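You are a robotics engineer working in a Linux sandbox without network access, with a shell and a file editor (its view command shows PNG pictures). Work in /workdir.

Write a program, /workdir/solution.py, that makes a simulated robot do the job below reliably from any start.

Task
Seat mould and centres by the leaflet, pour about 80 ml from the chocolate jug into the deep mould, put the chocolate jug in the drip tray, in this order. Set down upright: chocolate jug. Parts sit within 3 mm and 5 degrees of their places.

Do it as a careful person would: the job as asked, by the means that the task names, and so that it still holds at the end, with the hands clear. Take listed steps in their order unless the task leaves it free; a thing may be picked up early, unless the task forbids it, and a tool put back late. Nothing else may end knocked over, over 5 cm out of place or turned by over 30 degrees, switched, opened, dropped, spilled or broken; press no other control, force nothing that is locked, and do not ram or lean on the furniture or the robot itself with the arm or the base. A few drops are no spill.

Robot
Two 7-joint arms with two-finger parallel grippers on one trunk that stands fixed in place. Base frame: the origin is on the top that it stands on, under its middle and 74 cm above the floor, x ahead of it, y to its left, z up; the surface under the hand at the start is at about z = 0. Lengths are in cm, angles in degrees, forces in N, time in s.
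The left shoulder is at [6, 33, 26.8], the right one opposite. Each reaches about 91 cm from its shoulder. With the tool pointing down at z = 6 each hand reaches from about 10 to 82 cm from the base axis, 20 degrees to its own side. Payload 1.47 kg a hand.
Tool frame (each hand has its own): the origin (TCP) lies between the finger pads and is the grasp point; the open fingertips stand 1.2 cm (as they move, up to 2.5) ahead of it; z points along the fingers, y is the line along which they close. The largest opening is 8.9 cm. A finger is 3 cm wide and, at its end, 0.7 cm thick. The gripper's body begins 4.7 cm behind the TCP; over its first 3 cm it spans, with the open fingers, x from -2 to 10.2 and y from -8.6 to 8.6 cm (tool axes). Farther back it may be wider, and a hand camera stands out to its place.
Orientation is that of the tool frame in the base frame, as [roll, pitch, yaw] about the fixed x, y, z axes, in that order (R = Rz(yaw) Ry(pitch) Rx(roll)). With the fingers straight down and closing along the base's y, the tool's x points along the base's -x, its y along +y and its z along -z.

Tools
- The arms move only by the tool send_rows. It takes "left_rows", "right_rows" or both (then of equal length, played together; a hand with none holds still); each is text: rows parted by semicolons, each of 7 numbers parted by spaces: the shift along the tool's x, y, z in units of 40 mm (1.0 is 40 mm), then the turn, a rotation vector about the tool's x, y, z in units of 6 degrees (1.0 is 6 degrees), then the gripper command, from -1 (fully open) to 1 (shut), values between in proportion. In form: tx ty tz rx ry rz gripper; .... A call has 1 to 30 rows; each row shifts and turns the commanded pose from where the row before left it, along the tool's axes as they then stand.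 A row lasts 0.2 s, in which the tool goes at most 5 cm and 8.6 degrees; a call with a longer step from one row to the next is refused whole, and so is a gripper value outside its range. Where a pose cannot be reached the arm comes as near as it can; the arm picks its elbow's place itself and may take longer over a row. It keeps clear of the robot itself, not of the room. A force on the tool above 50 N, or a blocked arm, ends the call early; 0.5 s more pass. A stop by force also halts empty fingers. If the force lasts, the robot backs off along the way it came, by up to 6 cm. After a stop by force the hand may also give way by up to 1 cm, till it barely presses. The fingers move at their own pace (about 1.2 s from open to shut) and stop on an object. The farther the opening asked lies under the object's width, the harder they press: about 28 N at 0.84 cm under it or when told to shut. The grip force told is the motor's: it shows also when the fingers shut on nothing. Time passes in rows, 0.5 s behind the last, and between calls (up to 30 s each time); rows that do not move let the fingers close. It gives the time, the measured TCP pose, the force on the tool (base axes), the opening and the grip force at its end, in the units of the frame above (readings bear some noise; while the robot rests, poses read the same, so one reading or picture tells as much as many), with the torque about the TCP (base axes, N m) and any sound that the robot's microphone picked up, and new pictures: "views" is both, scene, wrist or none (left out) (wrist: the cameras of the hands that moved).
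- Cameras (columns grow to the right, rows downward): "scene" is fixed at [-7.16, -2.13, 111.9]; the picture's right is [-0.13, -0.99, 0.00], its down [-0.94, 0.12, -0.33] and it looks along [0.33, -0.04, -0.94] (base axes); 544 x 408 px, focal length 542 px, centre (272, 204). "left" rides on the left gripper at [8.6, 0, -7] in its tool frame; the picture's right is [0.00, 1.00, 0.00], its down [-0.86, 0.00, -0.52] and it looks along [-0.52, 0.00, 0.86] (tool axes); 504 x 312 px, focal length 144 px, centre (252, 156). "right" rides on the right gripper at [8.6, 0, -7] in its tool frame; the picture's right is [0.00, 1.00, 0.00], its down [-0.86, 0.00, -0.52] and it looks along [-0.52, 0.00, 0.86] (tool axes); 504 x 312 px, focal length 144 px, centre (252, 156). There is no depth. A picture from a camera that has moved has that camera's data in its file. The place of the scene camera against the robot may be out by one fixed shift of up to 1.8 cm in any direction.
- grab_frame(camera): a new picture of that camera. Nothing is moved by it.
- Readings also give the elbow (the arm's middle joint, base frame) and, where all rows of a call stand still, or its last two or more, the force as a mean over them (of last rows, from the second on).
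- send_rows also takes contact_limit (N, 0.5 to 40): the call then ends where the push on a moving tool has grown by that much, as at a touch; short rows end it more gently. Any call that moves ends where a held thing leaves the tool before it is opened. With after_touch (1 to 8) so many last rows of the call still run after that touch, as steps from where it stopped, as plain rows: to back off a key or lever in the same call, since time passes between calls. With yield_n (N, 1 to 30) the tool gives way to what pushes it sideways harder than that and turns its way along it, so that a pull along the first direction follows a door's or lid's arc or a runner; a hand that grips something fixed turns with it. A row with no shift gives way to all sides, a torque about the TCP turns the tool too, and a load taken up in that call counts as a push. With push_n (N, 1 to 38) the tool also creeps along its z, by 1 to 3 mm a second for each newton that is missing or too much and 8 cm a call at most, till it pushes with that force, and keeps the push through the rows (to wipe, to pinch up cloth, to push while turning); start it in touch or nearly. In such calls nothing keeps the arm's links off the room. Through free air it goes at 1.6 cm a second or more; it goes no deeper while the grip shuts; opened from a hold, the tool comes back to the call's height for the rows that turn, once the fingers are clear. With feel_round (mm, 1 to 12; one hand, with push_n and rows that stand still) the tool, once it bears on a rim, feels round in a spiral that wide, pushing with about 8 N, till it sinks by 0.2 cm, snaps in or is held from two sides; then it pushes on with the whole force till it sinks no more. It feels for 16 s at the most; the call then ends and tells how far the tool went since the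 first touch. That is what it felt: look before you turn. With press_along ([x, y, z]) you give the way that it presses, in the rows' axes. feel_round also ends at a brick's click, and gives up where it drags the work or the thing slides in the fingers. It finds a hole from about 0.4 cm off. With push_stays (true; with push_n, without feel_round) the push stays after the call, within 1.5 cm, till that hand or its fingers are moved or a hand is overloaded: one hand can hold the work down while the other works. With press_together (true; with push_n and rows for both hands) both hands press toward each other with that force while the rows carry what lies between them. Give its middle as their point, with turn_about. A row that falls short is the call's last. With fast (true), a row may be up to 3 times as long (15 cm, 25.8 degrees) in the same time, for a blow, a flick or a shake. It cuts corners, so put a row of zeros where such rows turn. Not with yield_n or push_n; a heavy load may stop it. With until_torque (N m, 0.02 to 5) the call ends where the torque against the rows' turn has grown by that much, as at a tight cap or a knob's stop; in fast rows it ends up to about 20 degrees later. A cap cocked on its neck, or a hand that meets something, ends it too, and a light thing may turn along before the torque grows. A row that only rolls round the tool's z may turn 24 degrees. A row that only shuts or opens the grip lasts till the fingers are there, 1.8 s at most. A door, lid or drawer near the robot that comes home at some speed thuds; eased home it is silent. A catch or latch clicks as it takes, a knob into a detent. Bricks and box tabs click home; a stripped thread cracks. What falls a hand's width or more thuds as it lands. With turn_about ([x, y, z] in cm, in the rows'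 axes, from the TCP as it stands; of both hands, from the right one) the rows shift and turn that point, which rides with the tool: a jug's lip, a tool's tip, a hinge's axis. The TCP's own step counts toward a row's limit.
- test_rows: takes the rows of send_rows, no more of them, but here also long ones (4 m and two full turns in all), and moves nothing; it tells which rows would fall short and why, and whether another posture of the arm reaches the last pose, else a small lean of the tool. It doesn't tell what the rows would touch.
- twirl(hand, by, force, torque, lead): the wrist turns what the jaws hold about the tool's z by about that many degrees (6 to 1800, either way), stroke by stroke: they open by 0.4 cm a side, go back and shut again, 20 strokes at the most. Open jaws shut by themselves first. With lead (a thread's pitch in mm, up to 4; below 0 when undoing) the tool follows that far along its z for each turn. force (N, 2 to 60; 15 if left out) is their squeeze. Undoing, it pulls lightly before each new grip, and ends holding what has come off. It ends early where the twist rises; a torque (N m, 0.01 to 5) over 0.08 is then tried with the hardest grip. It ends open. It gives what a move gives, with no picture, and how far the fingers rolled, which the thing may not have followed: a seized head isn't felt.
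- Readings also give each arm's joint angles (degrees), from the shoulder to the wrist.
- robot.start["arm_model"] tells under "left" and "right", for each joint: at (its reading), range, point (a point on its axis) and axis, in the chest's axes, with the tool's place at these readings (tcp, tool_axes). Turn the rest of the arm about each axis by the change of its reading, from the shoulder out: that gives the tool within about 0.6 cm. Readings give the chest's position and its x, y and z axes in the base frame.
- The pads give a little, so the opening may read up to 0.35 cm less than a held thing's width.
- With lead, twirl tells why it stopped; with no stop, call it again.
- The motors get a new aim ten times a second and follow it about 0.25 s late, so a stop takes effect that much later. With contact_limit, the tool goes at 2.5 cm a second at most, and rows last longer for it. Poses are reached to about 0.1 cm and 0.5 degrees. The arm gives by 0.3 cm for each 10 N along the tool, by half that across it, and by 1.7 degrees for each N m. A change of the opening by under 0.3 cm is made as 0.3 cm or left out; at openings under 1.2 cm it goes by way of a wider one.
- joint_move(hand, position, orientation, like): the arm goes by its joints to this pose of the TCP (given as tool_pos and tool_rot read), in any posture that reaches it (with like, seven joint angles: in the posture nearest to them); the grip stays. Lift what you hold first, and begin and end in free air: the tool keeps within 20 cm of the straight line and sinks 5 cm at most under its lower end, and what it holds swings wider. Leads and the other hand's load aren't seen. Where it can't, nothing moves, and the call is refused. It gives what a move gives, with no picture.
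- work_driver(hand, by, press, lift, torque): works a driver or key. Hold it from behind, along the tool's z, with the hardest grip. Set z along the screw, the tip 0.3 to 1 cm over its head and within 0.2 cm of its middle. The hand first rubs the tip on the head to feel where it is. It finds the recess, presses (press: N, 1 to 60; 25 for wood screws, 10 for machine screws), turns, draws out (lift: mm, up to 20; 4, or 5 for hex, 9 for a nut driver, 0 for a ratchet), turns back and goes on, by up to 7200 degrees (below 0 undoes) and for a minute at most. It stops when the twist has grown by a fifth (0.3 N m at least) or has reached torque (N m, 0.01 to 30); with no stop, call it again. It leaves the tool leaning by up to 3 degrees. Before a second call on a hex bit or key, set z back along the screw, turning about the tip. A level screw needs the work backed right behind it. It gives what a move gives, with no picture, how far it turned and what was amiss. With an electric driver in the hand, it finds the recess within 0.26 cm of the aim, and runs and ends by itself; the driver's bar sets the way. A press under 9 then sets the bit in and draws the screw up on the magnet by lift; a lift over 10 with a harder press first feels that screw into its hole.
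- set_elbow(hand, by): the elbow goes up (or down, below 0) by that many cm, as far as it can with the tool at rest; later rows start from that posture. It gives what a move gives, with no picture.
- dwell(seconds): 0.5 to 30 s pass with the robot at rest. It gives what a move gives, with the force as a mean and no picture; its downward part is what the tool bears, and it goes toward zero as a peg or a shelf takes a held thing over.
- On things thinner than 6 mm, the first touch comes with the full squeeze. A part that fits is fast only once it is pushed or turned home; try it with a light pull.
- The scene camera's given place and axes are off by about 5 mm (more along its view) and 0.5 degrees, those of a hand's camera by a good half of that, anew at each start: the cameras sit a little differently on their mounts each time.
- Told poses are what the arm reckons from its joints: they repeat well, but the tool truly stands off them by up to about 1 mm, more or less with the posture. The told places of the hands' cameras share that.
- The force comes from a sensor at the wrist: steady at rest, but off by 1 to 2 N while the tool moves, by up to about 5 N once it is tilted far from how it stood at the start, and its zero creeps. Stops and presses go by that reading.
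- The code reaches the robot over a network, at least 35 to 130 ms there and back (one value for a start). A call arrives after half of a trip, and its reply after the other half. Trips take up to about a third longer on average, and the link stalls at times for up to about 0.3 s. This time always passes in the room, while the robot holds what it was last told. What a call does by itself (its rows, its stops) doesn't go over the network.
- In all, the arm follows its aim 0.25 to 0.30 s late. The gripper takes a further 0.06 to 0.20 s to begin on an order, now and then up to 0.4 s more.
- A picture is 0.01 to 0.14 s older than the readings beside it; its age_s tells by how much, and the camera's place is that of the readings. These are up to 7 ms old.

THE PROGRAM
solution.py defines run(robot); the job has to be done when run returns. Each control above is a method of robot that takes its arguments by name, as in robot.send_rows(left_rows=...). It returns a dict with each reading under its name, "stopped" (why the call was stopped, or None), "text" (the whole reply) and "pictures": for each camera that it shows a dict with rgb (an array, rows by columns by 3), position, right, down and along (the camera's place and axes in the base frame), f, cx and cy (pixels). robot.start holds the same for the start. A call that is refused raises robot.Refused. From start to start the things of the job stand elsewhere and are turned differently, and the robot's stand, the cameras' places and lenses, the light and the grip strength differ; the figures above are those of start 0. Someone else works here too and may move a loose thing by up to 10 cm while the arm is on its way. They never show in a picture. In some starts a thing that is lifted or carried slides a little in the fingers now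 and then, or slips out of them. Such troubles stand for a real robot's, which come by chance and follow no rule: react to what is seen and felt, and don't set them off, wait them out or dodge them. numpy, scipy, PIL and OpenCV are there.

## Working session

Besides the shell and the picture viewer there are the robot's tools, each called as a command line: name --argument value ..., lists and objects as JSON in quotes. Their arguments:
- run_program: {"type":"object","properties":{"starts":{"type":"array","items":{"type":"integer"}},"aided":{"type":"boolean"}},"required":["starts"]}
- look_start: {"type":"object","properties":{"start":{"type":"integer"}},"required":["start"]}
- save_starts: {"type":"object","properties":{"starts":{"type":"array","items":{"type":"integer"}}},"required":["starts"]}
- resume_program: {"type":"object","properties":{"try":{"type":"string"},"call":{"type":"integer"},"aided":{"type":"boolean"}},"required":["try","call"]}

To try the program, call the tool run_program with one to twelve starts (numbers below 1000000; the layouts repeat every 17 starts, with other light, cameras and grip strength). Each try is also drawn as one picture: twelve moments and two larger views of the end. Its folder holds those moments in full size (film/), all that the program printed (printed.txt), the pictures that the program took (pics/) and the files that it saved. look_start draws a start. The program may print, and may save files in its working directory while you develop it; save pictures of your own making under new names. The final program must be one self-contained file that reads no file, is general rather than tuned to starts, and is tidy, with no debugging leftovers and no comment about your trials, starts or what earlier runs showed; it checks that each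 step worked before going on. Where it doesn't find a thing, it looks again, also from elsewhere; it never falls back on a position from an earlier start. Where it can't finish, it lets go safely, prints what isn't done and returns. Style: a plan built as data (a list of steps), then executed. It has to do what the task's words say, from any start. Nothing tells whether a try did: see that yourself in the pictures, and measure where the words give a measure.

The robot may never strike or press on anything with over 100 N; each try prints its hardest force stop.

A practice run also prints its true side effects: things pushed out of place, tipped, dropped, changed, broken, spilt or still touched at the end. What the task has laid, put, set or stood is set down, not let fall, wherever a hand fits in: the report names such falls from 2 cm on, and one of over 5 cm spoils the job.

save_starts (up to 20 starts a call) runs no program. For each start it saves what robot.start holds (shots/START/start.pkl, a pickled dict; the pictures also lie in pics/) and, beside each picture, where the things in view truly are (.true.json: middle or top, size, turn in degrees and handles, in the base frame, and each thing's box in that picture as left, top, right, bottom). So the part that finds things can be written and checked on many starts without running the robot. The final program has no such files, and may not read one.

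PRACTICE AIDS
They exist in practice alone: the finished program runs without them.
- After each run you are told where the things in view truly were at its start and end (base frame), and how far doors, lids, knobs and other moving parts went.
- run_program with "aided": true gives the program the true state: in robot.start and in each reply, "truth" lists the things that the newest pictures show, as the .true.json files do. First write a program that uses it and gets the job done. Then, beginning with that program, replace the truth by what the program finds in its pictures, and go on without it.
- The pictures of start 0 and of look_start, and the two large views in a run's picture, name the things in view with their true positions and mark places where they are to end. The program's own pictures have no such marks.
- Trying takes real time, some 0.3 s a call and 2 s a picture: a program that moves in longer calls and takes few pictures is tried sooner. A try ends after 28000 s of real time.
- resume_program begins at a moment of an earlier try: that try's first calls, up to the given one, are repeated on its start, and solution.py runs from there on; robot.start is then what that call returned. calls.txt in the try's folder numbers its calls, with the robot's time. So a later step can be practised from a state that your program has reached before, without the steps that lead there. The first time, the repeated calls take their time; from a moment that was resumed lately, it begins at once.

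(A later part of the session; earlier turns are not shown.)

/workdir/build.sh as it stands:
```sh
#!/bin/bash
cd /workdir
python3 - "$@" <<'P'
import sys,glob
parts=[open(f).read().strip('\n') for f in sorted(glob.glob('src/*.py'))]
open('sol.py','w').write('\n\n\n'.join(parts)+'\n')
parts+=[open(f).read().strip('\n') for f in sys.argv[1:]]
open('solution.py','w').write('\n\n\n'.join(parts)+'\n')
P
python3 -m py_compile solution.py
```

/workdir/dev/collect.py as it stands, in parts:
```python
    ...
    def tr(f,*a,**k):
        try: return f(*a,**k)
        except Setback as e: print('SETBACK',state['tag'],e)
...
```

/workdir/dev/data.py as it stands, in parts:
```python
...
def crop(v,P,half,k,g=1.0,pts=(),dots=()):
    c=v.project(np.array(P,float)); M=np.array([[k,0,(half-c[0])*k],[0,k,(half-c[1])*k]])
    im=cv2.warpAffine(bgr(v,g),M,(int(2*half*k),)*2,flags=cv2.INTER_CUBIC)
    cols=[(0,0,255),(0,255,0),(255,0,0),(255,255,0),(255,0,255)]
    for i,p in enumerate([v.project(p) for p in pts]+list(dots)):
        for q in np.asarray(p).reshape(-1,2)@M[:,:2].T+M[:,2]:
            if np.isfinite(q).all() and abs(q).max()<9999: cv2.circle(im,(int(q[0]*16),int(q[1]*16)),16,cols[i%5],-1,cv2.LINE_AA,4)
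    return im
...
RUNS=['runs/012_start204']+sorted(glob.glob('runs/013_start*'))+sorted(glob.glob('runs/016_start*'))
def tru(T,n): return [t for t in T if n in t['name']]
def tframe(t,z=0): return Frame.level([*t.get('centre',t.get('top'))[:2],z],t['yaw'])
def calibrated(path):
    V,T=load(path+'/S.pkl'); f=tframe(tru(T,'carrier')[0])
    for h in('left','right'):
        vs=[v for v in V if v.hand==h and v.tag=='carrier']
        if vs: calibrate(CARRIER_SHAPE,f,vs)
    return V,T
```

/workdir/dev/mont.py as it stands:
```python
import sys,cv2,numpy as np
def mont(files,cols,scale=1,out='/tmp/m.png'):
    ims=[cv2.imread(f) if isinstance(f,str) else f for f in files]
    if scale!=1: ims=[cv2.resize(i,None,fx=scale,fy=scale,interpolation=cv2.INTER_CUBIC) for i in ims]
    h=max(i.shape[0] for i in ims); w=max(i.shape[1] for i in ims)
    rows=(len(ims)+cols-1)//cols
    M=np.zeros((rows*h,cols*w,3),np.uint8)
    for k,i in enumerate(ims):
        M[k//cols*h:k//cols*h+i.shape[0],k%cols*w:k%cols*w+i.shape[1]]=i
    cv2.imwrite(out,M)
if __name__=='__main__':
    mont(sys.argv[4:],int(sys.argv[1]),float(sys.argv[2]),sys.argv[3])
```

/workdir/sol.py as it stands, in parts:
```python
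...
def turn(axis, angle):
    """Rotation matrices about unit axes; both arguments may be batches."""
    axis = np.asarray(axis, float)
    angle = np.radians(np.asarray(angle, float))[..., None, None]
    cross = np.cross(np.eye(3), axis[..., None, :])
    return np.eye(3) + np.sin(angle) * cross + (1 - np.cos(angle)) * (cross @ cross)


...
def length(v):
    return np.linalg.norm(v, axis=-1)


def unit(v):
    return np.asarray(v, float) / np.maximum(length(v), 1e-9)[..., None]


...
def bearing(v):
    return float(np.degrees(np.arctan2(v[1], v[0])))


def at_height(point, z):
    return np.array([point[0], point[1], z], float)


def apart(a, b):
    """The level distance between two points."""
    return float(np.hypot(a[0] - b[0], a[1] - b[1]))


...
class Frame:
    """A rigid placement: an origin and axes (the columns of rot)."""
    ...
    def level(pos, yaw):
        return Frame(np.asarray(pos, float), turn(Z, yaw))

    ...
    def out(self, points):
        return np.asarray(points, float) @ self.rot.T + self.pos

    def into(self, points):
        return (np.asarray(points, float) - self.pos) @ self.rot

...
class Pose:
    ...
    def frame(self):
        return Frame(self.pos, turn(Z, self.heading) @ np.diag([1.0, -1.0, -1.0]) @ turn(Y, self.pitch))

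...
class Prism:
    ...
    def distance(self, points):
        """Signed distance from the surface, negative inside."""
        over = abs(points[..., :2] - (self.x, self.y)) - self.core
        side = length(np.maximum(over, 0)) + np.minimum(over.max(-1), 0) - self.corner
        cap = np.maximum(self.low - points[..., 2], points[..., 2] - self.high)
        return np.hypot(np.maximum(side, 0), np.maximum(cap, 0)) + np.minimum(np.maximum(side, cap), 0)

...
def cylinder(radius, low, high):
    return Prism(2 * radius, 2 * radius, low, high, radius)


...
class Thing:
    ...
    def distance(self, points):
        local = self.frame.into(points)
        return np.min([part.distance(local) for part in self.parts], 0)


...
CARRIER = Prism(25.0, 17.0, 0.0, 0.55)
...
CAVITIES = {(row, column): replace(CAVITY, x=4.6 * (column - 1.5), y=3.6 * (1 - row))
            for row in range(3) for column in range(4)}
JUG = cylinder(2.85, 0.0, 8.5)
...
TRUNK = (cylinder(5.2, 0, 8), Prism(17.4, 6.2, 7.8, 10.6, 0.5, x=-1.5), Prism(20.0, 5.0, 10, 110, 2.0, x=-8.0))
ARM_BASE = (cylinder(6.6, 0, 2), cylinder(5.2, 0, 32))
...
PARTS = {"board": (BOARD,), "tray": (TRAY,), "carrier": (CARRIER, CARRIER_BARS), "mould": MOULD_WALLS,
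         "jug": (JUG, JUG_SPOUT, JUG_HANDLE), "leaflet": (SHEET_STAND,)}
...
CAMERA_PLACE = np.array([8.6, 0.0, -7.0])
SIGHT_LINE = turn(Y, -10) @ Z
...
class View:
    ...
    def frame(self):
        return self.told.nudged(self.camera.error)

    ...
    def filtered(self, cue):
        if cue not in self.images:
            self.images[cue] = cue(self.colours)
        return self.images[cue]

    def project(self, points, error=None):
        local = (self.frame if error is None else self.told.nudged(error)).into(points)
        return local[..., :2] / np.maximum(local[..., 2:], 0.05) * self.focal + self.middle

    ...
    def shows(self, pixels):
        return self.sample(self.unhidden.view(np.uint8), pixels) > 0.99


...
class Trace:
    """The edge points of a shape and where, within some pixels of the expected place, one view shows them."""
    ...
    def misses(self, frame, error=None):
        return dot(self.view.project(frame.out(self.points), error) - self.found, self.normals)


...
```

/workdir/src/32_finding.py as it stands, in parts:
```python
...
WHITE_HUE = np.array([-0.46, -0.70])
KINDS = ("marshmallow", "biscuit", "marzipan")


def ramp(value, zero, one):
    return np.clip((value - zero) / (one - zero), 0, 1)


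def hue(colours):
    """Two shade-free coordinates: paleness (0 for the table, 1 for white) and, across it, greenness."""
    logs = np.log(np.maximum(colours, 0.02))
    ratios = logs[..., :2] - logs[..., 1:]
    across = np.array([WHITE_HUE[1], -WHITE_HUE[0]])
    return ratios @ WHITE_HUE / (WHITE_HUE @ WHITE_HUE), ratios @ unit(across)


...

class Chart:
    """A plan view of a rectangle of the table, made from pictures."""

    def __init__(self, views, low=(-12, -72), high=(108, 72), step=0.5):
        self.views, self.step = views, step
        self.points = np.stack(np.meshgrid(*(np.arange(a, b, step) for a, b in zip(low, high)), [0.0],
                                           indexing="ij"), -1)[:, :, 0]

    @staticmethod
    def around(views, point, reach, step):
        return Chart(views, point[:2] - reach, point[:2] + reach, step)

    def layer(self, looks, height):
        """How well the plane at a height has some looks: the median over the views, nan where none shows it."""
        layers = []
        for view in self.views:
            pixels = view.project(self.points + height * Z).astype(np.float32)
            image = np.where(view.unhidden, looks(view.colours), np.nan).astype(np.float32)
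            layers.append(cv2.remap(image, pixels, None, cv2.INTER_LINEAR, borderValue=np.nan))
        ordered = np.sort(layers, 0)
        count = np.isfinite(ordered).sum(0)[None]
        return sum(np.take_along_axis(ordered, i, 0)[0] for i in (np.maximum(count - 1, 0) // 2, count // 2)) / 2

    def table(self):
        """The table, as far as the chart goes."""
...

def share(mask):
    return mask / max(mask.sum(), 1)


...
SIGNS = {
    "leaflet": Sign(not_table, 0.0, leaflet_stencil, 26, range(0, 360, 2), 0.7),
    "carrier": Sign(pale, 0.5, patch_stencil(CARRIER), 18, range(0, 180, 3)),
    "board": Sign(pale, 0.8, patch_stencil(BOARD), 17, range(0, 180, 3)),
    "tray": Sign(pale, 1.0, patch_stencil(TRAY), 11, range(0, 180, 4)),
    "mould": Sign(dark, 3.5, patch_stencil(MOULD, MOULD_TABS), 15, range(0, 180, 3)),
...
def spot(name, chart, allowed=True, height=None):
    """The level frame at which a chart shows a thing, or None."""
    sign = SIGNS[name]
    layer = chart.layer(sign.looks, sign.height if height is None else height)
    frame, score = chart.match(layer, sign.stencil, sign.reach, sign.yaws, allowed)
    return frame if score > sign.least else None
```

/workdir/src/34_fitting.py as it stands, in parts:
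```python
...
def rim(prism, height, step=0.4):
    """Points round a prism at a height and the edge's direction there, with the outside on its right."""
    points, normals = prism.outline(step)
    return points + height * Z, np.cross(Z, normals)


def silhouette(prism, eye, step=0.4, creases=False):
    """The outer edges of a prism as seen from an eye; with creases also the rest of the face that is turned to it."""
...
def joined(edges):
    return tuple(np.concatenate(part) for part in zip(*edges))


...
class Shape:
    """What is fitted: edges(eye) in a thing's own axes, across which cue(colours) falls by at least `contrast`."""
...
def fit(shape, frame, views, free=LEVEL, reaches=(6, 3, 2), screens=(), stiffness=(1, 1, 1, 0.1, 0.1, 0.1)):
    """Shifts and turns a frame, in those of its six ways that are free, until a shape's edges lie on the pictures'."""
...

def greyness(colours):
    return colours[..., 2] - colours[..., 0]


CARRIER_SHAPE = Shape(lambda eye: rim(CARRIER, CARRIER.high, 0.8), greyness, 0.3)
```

View /tmp/m.png

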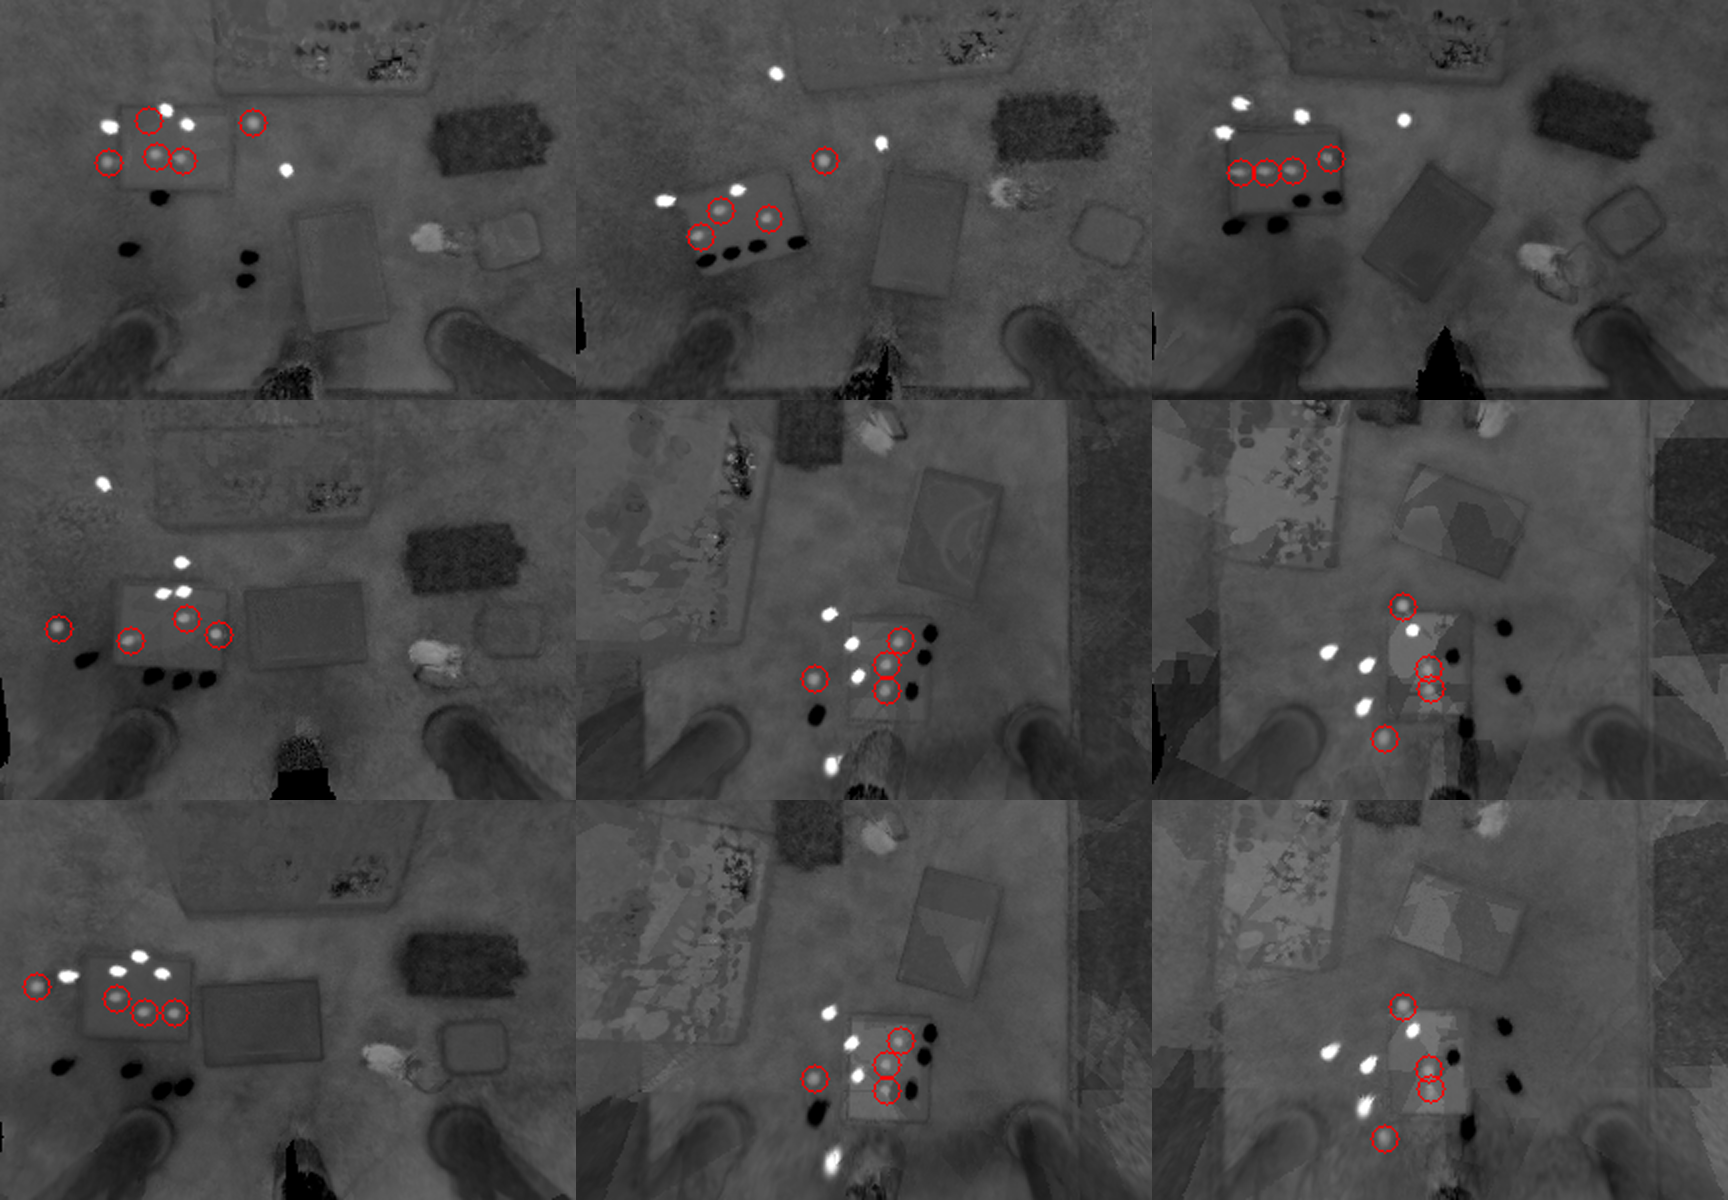

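```bash
cd /workdir && python3 - <<'P'
s=open('src/32_finding.py').read()
a=s.index('def hue(colours):'); b=s.index('class Chart:')
s=s[:a]+'''def paleness(colours):
    """0 for the table's hue and 1 for white, whatever the shade."""
    logs = np.log(np.maximum(colours, 0.02))
    return (logs[..., :2] - logs[..., 1:]) @ WHITE_HUE / (WHITE_HUE @ WHITE_HUE)


def tint(colours):
    """0 for the table, for white and for any blend of the two; above that toward green, below toward pink."""
    return 1 - colours @ (0.735, 0.0, 0.265) / colours[..., 1]


def not_table(colours):
    return ramp(paleness(colours), 0.25, 0.55)


def pale(colours):
    return ramp(paleness(colours), 0.4, 0.7) * ramp(colours[..., 1], 0.45, 0.75)


def dark(colours):
    return np.maximum(ramp(paleness(colours), 0.12, 0.3) * ramp(colours[..., 1], 0.8, 0.55),
                      ramp(colours[..., 1], 0.4, 0.25))


def pink(colours):
    colours = smoothed(colours)
    return ramp(tint(colours), -0.07, -0.14) * ramp(paleness(colours), 0.3, 0.5) * ramp(colours[..., 0], 0.25, 0.4)


def green(colours):
    colours = smoothed(colours)
    return ramp(tint(colours), 0.14, 0.22) * ramp(colours[..., 1], 0.25, 0.4)


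def tan(colours):
    colours = smoothed(colours)
    return (np.interp(tint(colours), [0.015, 0.05, 0.14, 0.2], [0, 1, 1, 0]) * ramp(colours[..., 1], 0.35, 0.55)
            * np.interp(paleness(colours), [0.1, 0.25, 0.65, 0.85], [0, 1, 1, 0]))


def smoothed(image):
    return cv2.GaussianBlur(image, (0, 0), 0.7)


LOOKS = {"marzipan": green, "marshmallow": pink, "biscuit": tan}


'''+s[b:]
s=s.replace('KINDS = ("marshmallow", "biscuit", "marzipan")\n','')
s=s.replace("looks(view.colours), np.nan)","view.filtered(looks), np.nan)")
s=s.replace('''

def share(mask):''','''
    def centres(self, allowed=True, height=2.0):
        """The kind and the place of every blob that could be a centre, the clearest of each kind first."""
        span = np.arange(-round(2.6 / self.step), round(2.6 / self.step) + 1) * self.step
        radius = np.hypot(*np.meshgrid(span, span))
        stencil = share(radius < 0.8) - share((radius > 1.8) & (radius < 2.6))
        free = np.broadcast_to(allowed, self.points.shape[:2])
        for kind, looks in LOOKS.items():
            scores = cv2.filter2D(np.nan_to_num(self.layer(looks, height)).astype(np.float32), -1, stencil)
            while (best := (scores * free).max()) > 0.4:
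                place = self.points[scores * free == best][0]
                near = length(self.points - place) < 1.9
                weights = np.maximum(scores - 0.7 * best, 0) * near
                yield kind, np.average(self.points, (0, 1), weights) + height * Z, best
                free = free & ~near


def share(mask):''')
open('src/32_finding.py','w').write(s)
P
./build.sh dev/collect.py; cat >> dev/data.py <<'P'
def world(V,T):
    vs=[v for v in V if v.tag=='survey']; C=Chart(vs); table=C.table(); top=table.distance(C.points)<0.01; W={}
    for n in SIGNS:
        f=spot(n,C,top)
        if n=='leaflet': f=f@Frame(np.zeros(3),turn(X,61))
        if n=='mould': f=Frame(f.pos+2*Z,f.rot)
        W[n]=Thing(n,f,PARTS[n])
    fx=[Thing("trunk", Frame.level(np.zeros(3), 0), TRUNK)]+[Thing('b',Frame.level([6,s*33,0],0),ARM_BASE) for s in(1,-1)]
    return table,W,fx
P
cat > /tmp/a.py <<'P'
from data import *
def rep(found,cs,within=None):
    miss=[];err=[];sc=[];used=set()
    for t in cs:
        d=[apart(p,t['centre']) if k in t['name'] else 99 for k,p,s in found]
        if d and min(d)<1.8: i=int(np.argmin(d)); used.add(i); err.append(d[i]); sc.append(found[i][2])
        elif within is None or within(t): miss.append((t['name'][:4],t['centre']))
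    return miss,[(k[:4],np.round(p[:2]).tolist(),round(float(s),2)) for i,(k,p,s) in enumerate(found) if i not in used],round(max(err,default=0),2),round(float(min(sc,default=0)),2)
for r in RUNS:
    V,T=calibrated(r); table,W,fx=world(V,T)
    def allow(C): 
        P=C.points+2*Z
        return (table.distance(C.points)<0.01)&np.all([t.distance(P)>(3 if t.name=='jug' else 1.0) for t in [W['jug'],W['mould'],W['leaflet'],*fx]],0)
    for tags in(('survey',),('survey','carrier')):
        t0=time.time(); C=Chart([v for v in V if v.tag in tags],step=0.4); F=list(C.centres(allow(C))); print(r[-3:],len(tags),rep(F,tru(T,'centre')),round(time.time()-t0,1))
    for v in V:
        if v.tag.split()[0] in('top','hover'):
            aim=v.tool.out([0,0,7]) if v.tag[0]!='t' else v.frame.pos
            C=Chart.around([v],aim,11,0.2); F=list(C.centres(allow(C)))
            m,f,e,s=rep(F,tru(v.truth,'centre'),lambda t:apart(t['centre'],aim)<9 and v.shows(v.project(np.array([t['centre']])))[0])
            if m or f or e>1 or s<0.55: print('   ',v.tag,m,f,e,s)
P
./py /tmp/a.py | sed 's/np.float64//g' | cut -c1-260
```

```text
204 1 ([('bisc', [50.6, 30.5, 1.8])], [], 0.54, 0.98) 0.8
204 2 ([('bisc', [50.6, 30.5, 1.8])], [], 0.54, 0.98) 0.8
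    top 0 [] [] 1.07 0.71
    hover 0 [] [] 1.6 0.4
    top 2 [] [('bisc', [44.0, 28.0], 0.9)] 0.72 0.48
    hover 2 [] [('mars', [37.0, 29.0], 0.77)] 0.83 0.89
    hover 3 [] [('marz', [50.0, 38.0], 0.94)] 0.83 0.46
    top 4 [] [] 1.13 0.84
    hover 4 [] [] 1.03 0.53
205 1 ([], [], 0.57, 0.98) 0.6
205 2 ([], [], 0.66, 0.98) 0.7
    top 2 [] [('marz', [37.0, 27.0], 0.62)] 0.39 0.88
    hover 2 [] [] 1.31 0.71
    top 3 [] [('mars', [23.0, 34.0], 0.44)] 0.23 0.88
    hover 3 [] [('mars', [23.0, 34.0], 0.83)] 1.55 0.56
    hover 4 [] [('bisc', [33.0, 32.0], 0.89)] 0.49 0.44
    hover 6 [] [] 1.06 0.99
206 1 ([], [], 0.62, 0.58) 0.8
206 2 ([], [], 0.66, 0.8) 0.8
    top 1 [] [] 1.64 0.74
    hover 1 [] [] 1.47 0.53
    top 3 [] [] 1.21 0.62
    hover 3 [] [('mars', [31.0, 36.0], 0.86)] 1.37 0.63
    hover 4 [] [('mars', [31.0, 36.0], 0.83)] 0.97 0.66
    hover 5 [] [('mars', [34.0, 25.0], 0.85)] 0.66 0.61
    top 6 [] [] 1.72 0.72
    hover 6 [] [] 1.67 0.92
207 1 ([], [('mars', [23.0, 42.0], 0.55)], 0.53, 0.9) 0.8
207 2 ([], [('mars', [23.0, 42.0], 0.6)], 0.7, 0.9) 0.8
    top 0 [] [] 1.11 0.53
    hover 3 [] [('mars', [24.0, 44.0], 0.46)] 0.64 0.93
    hover 5 [] [('marz', [36.0, 27.0], 0.91)] 0.59 0.48
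    hover 6 [] [] 1.03 0.91
209 1 ([], [('bisc', [-0.0, 9.0], 0.59)], 0.63, 0.96) 0.8
209 2 ([], [('bisc', [-0.0, 9.0], 0.6)], 0.65, 0.98) 0.8
    hover 3 [] [('marz', [26.0, 5.0], 0.69)] 0.66 0.83
    top 4 [] [] 1.05 0.99
    hover 4 [] [] 1.53 0.9
    top 5 [] [('bisc', [16.0, -2.0], 0.89)] 0.46 0.46
    hover 5 [] [('marz', [20.0, 3.0], 0.52), ('mars', [17.0, -7.0], 0.72)] 0.47 0.84
212 1 ([], [], 0.48, 0.93) 0.7
212 2 ([], [], 0.43, 0.89) 0.8
    hover 3 [] [] 1.32 1.0
    hover 4 [] [('marz', [22.0, 15.0], 0.72)] 0.72 0.96
    hover 6 [] [('mars', [19.0, -11.0], 0.88)] 0.53 1.0
214 1 ([], [('mars', [22.0, 47.0], 0.4)], 0.73, 0.89) 0.7
214 2 ([], [('mars', [22.0, 47.0], 0.45)], 0.72, 0.92) 0.8
    hover 0 [] [] 0.59 0.49
    top 4 [] [] 1.17 1.0
    top 5 [] [] 1.3 0.6
226 1 ([], [('mars', [13.0, 11.0], 0.45), ('bisc', [0.0, 9.0], 0.69)], 1.15, 0.89) 0.7
226 2 ([], [('mars', [12.0, 12.0], 0.64), ('bisc', [0.0, 9.0], 0.71)], 1.26, 0.88) 0.8
    hover 0 [] [('marz', [1.0, 10.0], 0.42)] 0.6 0.78
    top 5 [] [('mars', [17.0, -7.0], 0.49)] 0.81 0.59
    hover 5 [] [] 1.06 0.68
    hover 6 [] [] 0.71 0.53
229 1 ([], [], 0.55, 0.9) 0.7
229 2 ([], [('mars', [10.0, -3.0], 0.54), ('mars', [8.0, -3.0], 0.41)], 0.73, 0.85) 0.8
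    hover 1 [] [] 1.19 0.85
    top 2 [] [] 1.46 0.71
    hover 3 [] [('mars', [9.0, -2.0], 0.68), ('bisc', [7.0, 13.0], 0.87)] 0.44 0.42
    top 4 [] [] 1.17 1.0
    hover 4 [] [] 1.63 0.98
    top 5 [] [] 1.43 0.93
    hover 5 [] [] 0.71 0.42
    hover 6 [] [('mars', [24.0, -1.0], 0.42)] 1.03 0.88
```

```bash
cd /workdir && python3 - <<'P'
s=open('src/32_finding.py').read()
a=s.index('    def centres(self'); b=s.index('def share(mask)')
s=s[:a]+'''    def centres(self, allowed=True, height=2.0):
        """The kind and the place of every blob that could be a centre, the clearest of each kind first."""
        free = np.broadcast_to(allowed, self.points.shape[:2])
        for kind, looks in LOOKS.items():
            layer = np.nan_to_num(self.layer(looks, height)).astype(np.float32)
            peaks = cv2.GaussianBlur(layer, (0, 0), 0.7 / self.step)
            while (peaks * free).max() > 0.35:
                place = self.points.reshape(-1, 3)[(peaks * free).argmax()]
                reach = length(self.points - place)
                if layer[(reach > 2.0) & (reach < 3.0)].mean() < 0.35:
                    yield kind, np.average(self.points, (0, 1), layer * (reach < 1.7)) + height * Z
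                free = free & (reach > 2.1 + 0.8 * (layer > 0.3))


'''+s[b:]
open('src/32_finding.py','w').write(s)
s=open('src/34_fitting.py').read()
a=s.index('def greyness')
s=s[:a]+'''def greyness(colours):
    return colours[..., 2] - colours[..., 0]


def darkness(colours):
    return -np.log(colours[..., 0] + colours[..., 1] + 0.1)


def shade_and_hue(colours):
    red, green, blue = np.moveaxis(np.log(colours + (0.1, 0.15, 0.25)), -1, 0)
    return np.stack([0.8 * green, 2 * (red - green), blue - green], -1)


def flat_shape(edges, cue, contrast):
    return Shape(lambda eye: edges, cue, contrast)


SHAPES = {
    "carrier": flat_shape(rim(CARRIER, CARRIER.high, 0.8), greyness, 0.3),
    "mould": flat_shape(joined(rim(cavity, cavity.high, 0.7) for cavity in CAVITIES.values()), darkness, 0.2),
    "centre": Shape(lambda eye: silhouette(cylinder(1.0, -0.97, 0.97), eye, 0.25, True), shade_and_hue, 0.25),
}
'''
open('src/34_fitting.py','w').write(s)
P
sed -i "s/CARRIER_SHAPE/SHAPES['carrier']/" dev/data.py; ./build.sh dev/collect.py
cat > /tmp/a.py <<'P'
from data import *
S=SHAPES['centre']
def hyps(p,z):
    yield Frame.level(at_height(p,z),0)
    for yaw in range(0,180,30): yield Frame(at_height(p,z),turn(Z,yaw)@turn(Y,90))
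E=[]
for r in RUNS:
    V,T=calibrated(r); table,W,fx=world(V,T)
    for i,v in enumerate(V):
        if v.tag.startswith('top'):
            n=v.tag.split()[1]; hv=[u for u in V if u.tag=='hover '+n]; lo=[u for u in V if u.tag=='low '+n]
            t=min(tru(v.truth,'centre'),key=lambda t:apart(t['centre'],v.tool.out(CAMERA_PLACE+17*SIGHT_LINE)))
            C=Chart.around([v],np.array(t['centre']),5,0.2); F=[p for k,p in C.centres(True,t['centre'][2]+0.5) if k in t['name']]
            p=min(F,key=lambda p:apart(p,t['centre'])); z=t['centre'][2]
            t0=time.time()
            a=[fit(S,f,[v],(0,1) if j==0 else (1,2,3),(3,2)) for j,f in enumerate(hyps(p,z))]
            o=f"{r[-3:]} {n} {t['name'][:4]} tilt{t['tilt']:3} z{z} blob{apart(p,t['centre']):.2f} top: up {a[0].support:.2f} ly {max(x.support for x in a[1:]):.2f}"
            if t['tilt']==0: o+=f" {(a[0].frame.pos-t['centre'])[:2]}"
            if hv:
                b=[fit(S,x.frame,[v]+hv,range(5),(3,2,2)) for x in a]; b.sort(key=lambda x:-x.support); g=b[0]; tl=min(g.frame.tilt,180-g.frame.tilt)
                alt=[x.support for x in b if abs(x.frame.rot[:,2]@g.frame.rot[:,2])<0.8]
                o+=f" | both {g.support:.2f} alt {max(alt,default=0):.2f} tilt {tl:.0f} ax {bearing(g.frame.rot[:,2])%180:.0f}/{t['yaw']%180:.0f} {g.frame.pos-t['centre']}"
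                if t['tilt']==0:
                    h=fit(S,a[0].frame,hv,(0,1),(3,2)); o+=f" h {h.support:.2f} {(h.frame.pos-a[0].frame.pos)[:2]}"
                    if lo: h=fit(S,a[0].frame,lo,(0,1),(3,2)); o+=f" l {h.support:.2f} {(h.frame.pos-a[0].frame.pos)[:2]}"
            print(o)
P
./py /tmp/a.py | sed 's/np.float64//g; s/  */ /g; s/\[ /[/g' | cut -c1-260
```

```text
204 0 marz tilt 90 z1.0 blob0.10 top: up 0.50 ly 0.92 | both 0.94 alt 0.77 tilt 89 ax 89/179 [0.06 0.01 0.2 ]
204 1 mars tilt 90 z1.0 blob0.06 top: up 0.51 ly 0.91 | both 0.92 alt 0.73 tilt 89 ax 0/91 [0.03 0.06 0.14]
204 2 bisc tilt 21 z1.3 blob0.20 top: up 0.93 ly 0.69 | both 0.79 alt 0.68 tilt 13 ax 41/58 [-0.15 0.17 0. ]
204 3 bisc tilt 0 z1.8 blob0.04 top: up 1.00 ly 0.50 [0.01 0.03] | both 0.32 alt 0.27 tilt 0 ax 169/21 [-0.01 0.04 0.44] h 0.00 [0. 0.] l 0.00 [0. 0.]
204 4 bisc tilt 0 z1.8 blob0.08 top: up 1.00 ly 0.50 [0.08 0.01] | both 0.98 alt 0.63 tilt 1 ax 65/46 [0.09 0.04 0.14] h 0.95 [-0.07 0.07] l 0.94 [-0.14 0.1 ]
204 5 bisc tilt 0 z1.0 blob0.12 top: up 0.92 ly 0.50 [0.1 0.05] | both 0.92 alt 0.54 tilt 6 ax 179/78 [-0.02 0.07 0.22] h 0.73 [-0.14 0.11] l 0.67 [-0.1 0.09]
204 6 mars tilt 0 z1.0 blob0.04 top: up 1.00 ly 0.56 [0.01 -0.04] | both 0.94 alt 0.58 tilt 2 ax 116/21 [0.01 -0.03 0.09] h 0.87 [-0.04 0.03] l 0.78 [-0.05 0.1 ]
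205 0 marz tilt 90 z1.0 blob0.10 top: up 0.52 ly 0.99 | both 0.89 alt 0.80 tilt 84 ax 100/10 [-0.03 0.02 0. ]
205 1 mars tilt 0 z1.8 blob0.17 top: up 1.00 ly 0.65 [0.1 -0.14]
205 2 bisc tilt 0 z1.8 blob0.13 top: up 1.00 ly 0.52 [0.13 -0.05] | both 0.89 alt 0.59 tilt 5 ax 82/106 [0.07 -0.14 -0.2 ] h 0.81 [-0.1 0.04] l 0.80 [-0.11 0.01]
205 3 bisc tilt 0 z1.8 blob0.05 top: up 1.00 ly 0.56 [0.03 0.02] | both 0.96 alt 0.69 tilt 2 ax 91/85 [0.05 0.09 -0.01] h 0.96 [0.03 0.08] l 0.95 [-0.01 0.11]
205 4 bisc tilt 0 z1.8 blob0.06 top: up 1.00 ly 0.54 [0.05 -0.02] | both 0.95 alt 0.60 tilt 3 ax 127/42 [0.03 0.06 0.02] h 0.93 [-0.02 0.09] l 0.93 [-0.06 0.13]
205 5 bisc tilt 0 z1.0 blob0.16 top: up 1.00 ly 0.49 [0.12 0.06] | both 0.90 alt 0.54 tilt 5 ax 175/117 [0.02 0.06 0.17] h 0.82 [-0.08 0.04] l 0.56 [-0.11 0.09]
205 6 mars tilt 0 z1.8 blob0.14 top: up 0.96 ly 0.60 [0.05 -0.03] | both 0.87 alt 0.64 tilt 5 ax 100/142 [0.07 0.09 -0.13] h 0.78 [0.1 0. ] l 0.75 [0.11 0.01]
206 0 mars tilt 90 z1.0 blob0.10 top: up 0.46 ly 0.87 | both 0.86 alt 0.76 tilt 89 ax 0/91 [0.03 -0.08 0.25]
206 1 marz tilt 90 z1.0 blob0.05 top: up 0.46 ly 0.89 | both 0.94 alt 0.79 tilt 86 ax 177/85 [-0.06 -0.04 0.24]
206 2 mars tilt 0 z1.0 blob0.02 top: up 0.74 ly 0.51 [0.03 -0.04] | both 0.89 alt 0.57 tilt 3 ax 54/80 [0.01 -0.07 0.22] h 0.90 [-0.14 0.01] l 0.82 [-0.19 0.05]
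206 3 bisc tilt 0 z1.8 blob0.08 top: up 1.00 ly 0.53 [-0.06 -0. ] | both 0.93 alt 0.53 tilt 6 ax 44/92 [-0.12 -0.08 0.01] h 0.83 [-0.05 -0.1 ] l 0.74 [-0.04 -0.08]
206 4 bisc tilt 0 z1.8 blob0.06 top: up 1.00 ly 0.51 [0.06 0.01] | both 0.94 alt 0.56 tilt 6 ax 11/92 [-0.03 -0.03 -0.02] h 0.79 [-0.06 -0.06] l 0.81 [-0.08 -0.03]
206 5 bisc tilt 0 z1.8 blob0.04 top: up 0.98 ly 0.69 [-0.04 0.01] | both 0.84 alt 0.55 tilt 4 ax 23/169 [-0.1 -0.02 0.02] h 0.83 [-0.07 -0.03] l 0.88 [-0.08 -0.02]
206 6 mars tilt 0 z1.8 blob0.03 top: up 0.82 ly 0.72 [0.11 -0.02] | both 0.84 alt 0.55 tilt 5 ax 2/9 [0.13 -0.06 0.6 ] h 0.75 [-0.25 0.02] l 0.81 [-0.26 0.05]
207 0 mars tilt 90 z1.0 blob0.14 top: up 0.68 ly 0.98
207 1 mars tilt 90 z1.0 blob0.01 top: up 0.69 ly 0.99
207 2 mars tilt 90 z1.0 blob0.05 top: up 0.59 ly 0.87 | both 0.82 alt 0.65 tilt 89 ax 174/85 [0.01 0.01 0.16]
207 3 bisc tilt 0 z1.0 blob0.07 top: up 1.00 ly 0.53 [0.07 0.03] | both 0.90 alt 0.56 tilt 7 ax 57/149 [-0.04 -0.02 0.18] h 0.78 [-0.15 0. ] l 0.68 [-0.13 -0.02]
207 4 bisc tilt 0 z1.8 blob0.04 top: up 1.00 ly 0.52 [0.05 -0. ] | both 0.86 alt 0.62 tilt 2 ax 166/52 [-0.01 0.01 0.09] h 0.80 [-0.06 -0.01] l 0.78 [-0.04 -0.1 ]
207 5 marz tilt 0 z1.0 blob0.02 top: up 1.00 ly 0.54 [0.01 0.03] | both 0.99 alt 0.60 tilt 4 ax 173/153 [-0.07 0.04 0.08] h 0.99 [-0.11 0.03] l 1.00 [-0.11 0.06]
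207 6 bisc tilt 0 z1.8 blob0.08 top: up 1.00 ly 0.57 [0.02 -0.04] | both 0.92 alt 0.64 tilt 1 ax 1/167 [0.08 0. 0.16] h 0.93 [-0.03 0.11] l 0.88 [-0.06 0.11]
209 3 bisc tilt 0 z1.8 blob0.11 top: up 1.00 ly 0.52 [0.04 0.12] | both 0.90 alt 0.60 tilt 5 ax 102/178 [0. 0.19 0. ] h 0.87 [-0.04 0.05] l 0.81 [-0.09 0.1 ]
209 4 bisc tilt 0 z1.8 blob0.01 top: up 1.00 ly 0.53 [0.03 0.03] | both 0.92 alt 0.60 tilt 3 ax 137/178 [-0.04 0.08 0.01] h 0.83 [-0.05 0.03] l 0.76 [-0.1 0.11]
209 5 bisc tilt 0 z1.8 blob0.07 top: up 1.00 ly 0.52 [0.05 0.07] | both 0.91 alt 0.61 tilt 4 ax 141/74 [-0.03 0.13 0.02] h 0.90 [-0.07 0.04] l 0.76 [-0.1 0.13]
209 6 mars tilt 0 z1.8 blob0.06 top: up 0.91 ly 0.61 [-0.03 0.05] | both 0.92 alt 0.59 tilt 2 ax 65/136 [0.03 0.08 0.4 ] h 0.95 [-0.03 -0.16] l 0.85 [-0.09 -0.16]
214 0 marz tilt 90 z1.0 blob0.08 top: up 0.57 ly 0.98 | both 0.93 alt 0.86 tilt 85 ax 90/0 [0.05 -0.02 0.07]
214 1 mars tilt 0 z1.0 blob0.07 top: up 1.00 ly 0.54 [0.07 -0.03] | both 0.85 alt 0.63 tilt 3 ax 74/27 [0.01 -0.04 -0.03] h 0.83 [-0.09 0.01] l 0.77 [-0.11 0.03]
214 2 bisc tilt 0 z1.0 blob0.12 top: up 0.99 ly 0.51 [0.03 0.12] | both 0.91 alt 0.50 tilt 8 ax 30/68 [-0.1 0.07 0.23] h 0.72 [-0.11 -0.02] l 0.70 [-0.09 -0.05]
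214 3 bisc tilt 0 z1.8 blob0.09 top: up 0.89 ly 0.53 [0.11 0.03] | both 0.86 alt 0.62 tilt 6 ax 21/88 [0.19 0.06 0.23] h 0.85 [-0.09 0.01] l 0.78 [-0.12 0.02]
214 4 bisc tilt 0 z1.8 blob0.14 top: up 0.98 ly 0.55 [0.14 -0.04] | both 0.90 alt 0.59 tilt 5 ax 10/38 [0.07 -0.03 -0.02] h 0.91 [-0.06 0.04] l 0.82 [-0.09 0.09]
214 5 bisc tilt 0 z1.8 blob0.06 top: up 1.00 ly 0.54 [0.05 -0.04] | both 0.94 alt 0.65 tilt 1 ax 118/21 [0.06 0.02 0.05] h 0.95 [-0.01 0.08] l 0.85 [-0.07 0.13]
214 6 mars tilt 0 z1.0 blob0.15 top: up 1.00 ly 0.65 [-0.02 -0.15]
226 0 mars tilt 0 z1.0 blob0.04 top: up 0.83 ly 0.54 [0.06 0.06] | both 0.96 alt 0.65 tilt 1 ax 41/148 [-0.02 0.04 0.22] h 0.96 [-0.1 -0.13] l 0.94 [-0.06 -0.14]
226 1 bisc tilt 0 z1.0 blob0.03 top: up 1.00 ly 0.52 [-0.01 -0.01] | both 0.87 alt 0.51 tilt 8 ax 84/81 [-0.05 -0.14 0.26] h 0.73 [-0.09 -0.11] l 0.54 [-0.12 -0.04]
226 2 marz tilt 0 z1.0 blob0.06 top: up 1.00 ly 0.56 [0. -0.03]
226 3 bisc tilt 0 z1.8 blob0.08 top: up 1.00 ly 0.53 [-0.01 0.09] | both 0.94 alt 0.64 tilt 4 ax 42/178 [-0.06 0.06 0. ] h 0.96 [-0.05 -0.03] l 0.96 [-0.12 -0.1 ]
226 4 bisc tilt 0 z1.8 blob0.06 top: up 0.94 ly 0.55 [-0.03 0.03] | both 0.95 alt 0.73 tilt 0 ax 31/178 [-0. 0.05 0.12] h 0.95 [-0.02 -0.06] l 0.95 [-0.06 -0.11]
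226 5 bisc tilt 0 z1.8 blob0.05 top: up 1.00 ly 0.53 [0.01 0.05] | both 0.95 alt 0.65 tilt 3 ax 21/74 [-0.05 0.05 0.07] h 0.96 [-0.09 -0.04] l 0.91 [-0.11 -0.09]
226 6 mars tilt 0 z1.8 blob0.07 top: up 0.85 ly 0.54 [0.02 -0.05] | both 0.88 alt 0.60 tilt 3 ax 152/136 [0.02 -0.03 0.02] h 0.90 [0.03 0.01] l 0.78 [-0.02 0.1 ]
229 0 mars tilt 21 z1.3 blob0.21 top: up 0.56 ly 0.60 | both 0.91 alt 0.60 tilt 20 ax 2/34 [-0.08 -0.02 -0.08]
229 1 bisc tilt 0 z1.0 blob0.15 top: up 1.00 ly 0.51 [-0.15 -0.08] | both 0.97 alt 0.58 tilt 7 ax 157/143 [-0.03 -0.11 0.11] h 0.85 [0.1 0.01] l 0.68 [0.19 -0.04]
229 2 marz tilt 0 z1.0 blob0.07 top: up 1.00 ly 0.51 [-0.08 0.05]
229 3 bisc tilt 0 z1.8 blob0.06 top: up 0.99 ly 0.54 [-0.02 0.06] | both 0.95 alt 0.62 tilt 4 ax 60/152 [-0.06 -0.03 0.11] h 0.94 [-0.09 -0.14] l 0.86 [-0.09 -0.14]
229 4 bisc tilt 0 z1.8 blob0.06 top: up 1.00 ly 0.53 [-0.07 0.01] | both 0.95 alt 0.67 tilt 2 ax 110/94 [-0.02 -0.03 0.1 ] h 0.93 [0.01 -0.07] l 0.79 [-0.05 -0.1 ]
229 5 bisc tilt 0 z1.0 blob0.14 top: up 1.00 ly 0.53 [-0.11 -0.03] | both 0.97 alt 0.60 tilt 7 ax 179/33 [-0.2 -0.06 0.16] h 0.83 [-0.04 -0.06] l 0.75 [-0.12 -0.03]
229 6 mars tilt 0 z1.0 blob0.11 top: up 0.95 ly 0.54 [-0.07 -0.08] | both 0.91 alt 0.64 tilt 5 ax 129/99 [-0.14 0.01 0.06] h 0.85 [-0.04 0.1 ] l 0.75 [-0.05 0.17]
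```

```bash
cd /workdir; cat > /tmp/a.py <<'P'
from data import *
import collections
S=Shape(lambda eye: silhouette(cylinder(1.0, -1, 1), eye, 0.25, True), shade_and_hue, 0.25)
R=collections.defaultdict(list)
for r in RUNS:
    V,T=calibrated(r)
    for v in V:
        if v.tag.split()[0] in('top','hover','low'):
            for t in tru(v.truth,'centre'):
                if t['tilt'] or length(v.frame.pos-t['centre'])>22: continue
                f=Frame.level(t['centre'],0); tr=Trace(v,S,f,2.5)
                if len(tr.points)<20: continue
                eye=f.into(v.frame.pos); ob=np.degrees(np.arctan2(apart(eye,(0,0)),eye[2]))
                sc=length(eye)/v.focal*(v.frame.rot[:,2]@unit(f.pos-v.frame.pos))
                m=-tr.misses(f)*sc; p=tr.points; c=unit(p*[1,1,0])@unit(eye*[1,1,0]); ok=tr.weights>0.5
                k=t['name'][:4]+(' board' if t['centre'][2]>1.5 else ' table')
                if ob<8: R[k,'0top'].append(np.mean(m[ok]))
                elif 25<ob<45:
                    for n,s in(('1far',(p[:,2]>.99)&(c<-.7)),('2near',(p[:,2]>.99)&(c>.7)),('3side',abs(p[:,2])<.9),('4foot',(p[:,2]<-.99)&(c>.7))):
                        if (s&ok).sum()>2: R[k,n].append(np.median(m[s&ok]))
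                        if s.any(): R[k,n+'w'].append(tr.weights[s].mean())
for k in sorted(R):
    if k[1][-1]!='w': print(k,len(R[k]),round(np.mean(R[k]),3),round(np.std(R[k]),3),np.round(np.mean(R.get((k[0],k[1]+'w'),1)),2))
P
./py /tmp/a.py | sed 's/np.float64//g; s/  */ /g; s/\[ /[/g' | cut -c1-260
```

```text
('bisc board', '0top') 20 0.032 0.01 1.0
('bisc board', '1far') 113 0.041 0.071 1.0
('bisc board', '2near') 111 0.071 0.107 0.91
('bisc board', '3side') 118 0.018 0.037 0.97
('bisc board', '4foot') 118 -0.109 0.058 1.0
('bisc table', '0top') 7 0.044 0.007 1.0
('bisc table', '1far') 20 0.085 0.082 0.86
('bisc table', '2near') 22 0.009 0.081 0.91
('bisc table', '3side') 24 -0.021 0.04 0.93
('bisc table', '4foot') 19 -0.144 0.112 0.66
('mars board', '0top') 2 0.048 0.015 1.0
('mars board', '1far') 44 -0.01 0.063 0.99
('mars board', '2near') 33 -0.02 0.063 0.68
('mars board', '3side') 46 0.024 0.058 0.98
('mars board', '4foot') 46 -0.15 0.059 0.99
('mars table', '0top') 5 0.058 0.014 1.0
('mars table', '1far') 25 0.021 0.048 1.0
('mars table', '2near') 19 0.012 0.068 0.76
('mars table', '3side') 26 0.04 0.043 0.98
('mars table', '4foot') 25 -0.092 0.054 0.98
('marz board', '0top') 9 0.02 0.015 1.0
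('marz board', '1far') 42 0.019 0.058 1.0
('marz board', '2near') 26 -0.05 0.058 0.55
('marz board', '3side') 46 -0.014 0.04 1.0
('marz board', '4foot') 46 -0.173 0.055 0.98
('marz table', '0top') 3 0.025 0.015 1.0
('marz table', '1far') 18 0.047 0.076 1.0
('marz table', '2near') 16 -0.065 0.069 0.76
('marz table', '3side') 20 -0.017 0.044 1.0
('marz table', '4foot') 20 -0.161 0.068 0.99
```

```bash
cd /workdir && cat > /tmp/a.py <<'P'
from data import *
ims=[]
for r in RUNS[:5]+RUNS[-1:]:
    V,T=calibrated(r); t=tru(T,'jug')[0]; f=tframe(t); f=Frame.level(f.out([-1.6,0,0]),f.yaw+180)
    vs=[v for v in V if v.tag=='jug']
    for v in (vs+vs)[:5]:
        ims.append(crop(v,f.out([-.5,0,6]),62,3,0.7,[f.out(rim(JUG,8.5,1.0)[0]),f.out([[3.7,0,8.5],[-5.5,0,7.8]])]))
mont(ims,5,0.92,'/tmp/m.png')
P
./py /tmp/a.py | sed 's/np.float64//g; s/  */ /g; s/\[ /[/g' | cut -c1-260
```

```text
(no output)
```

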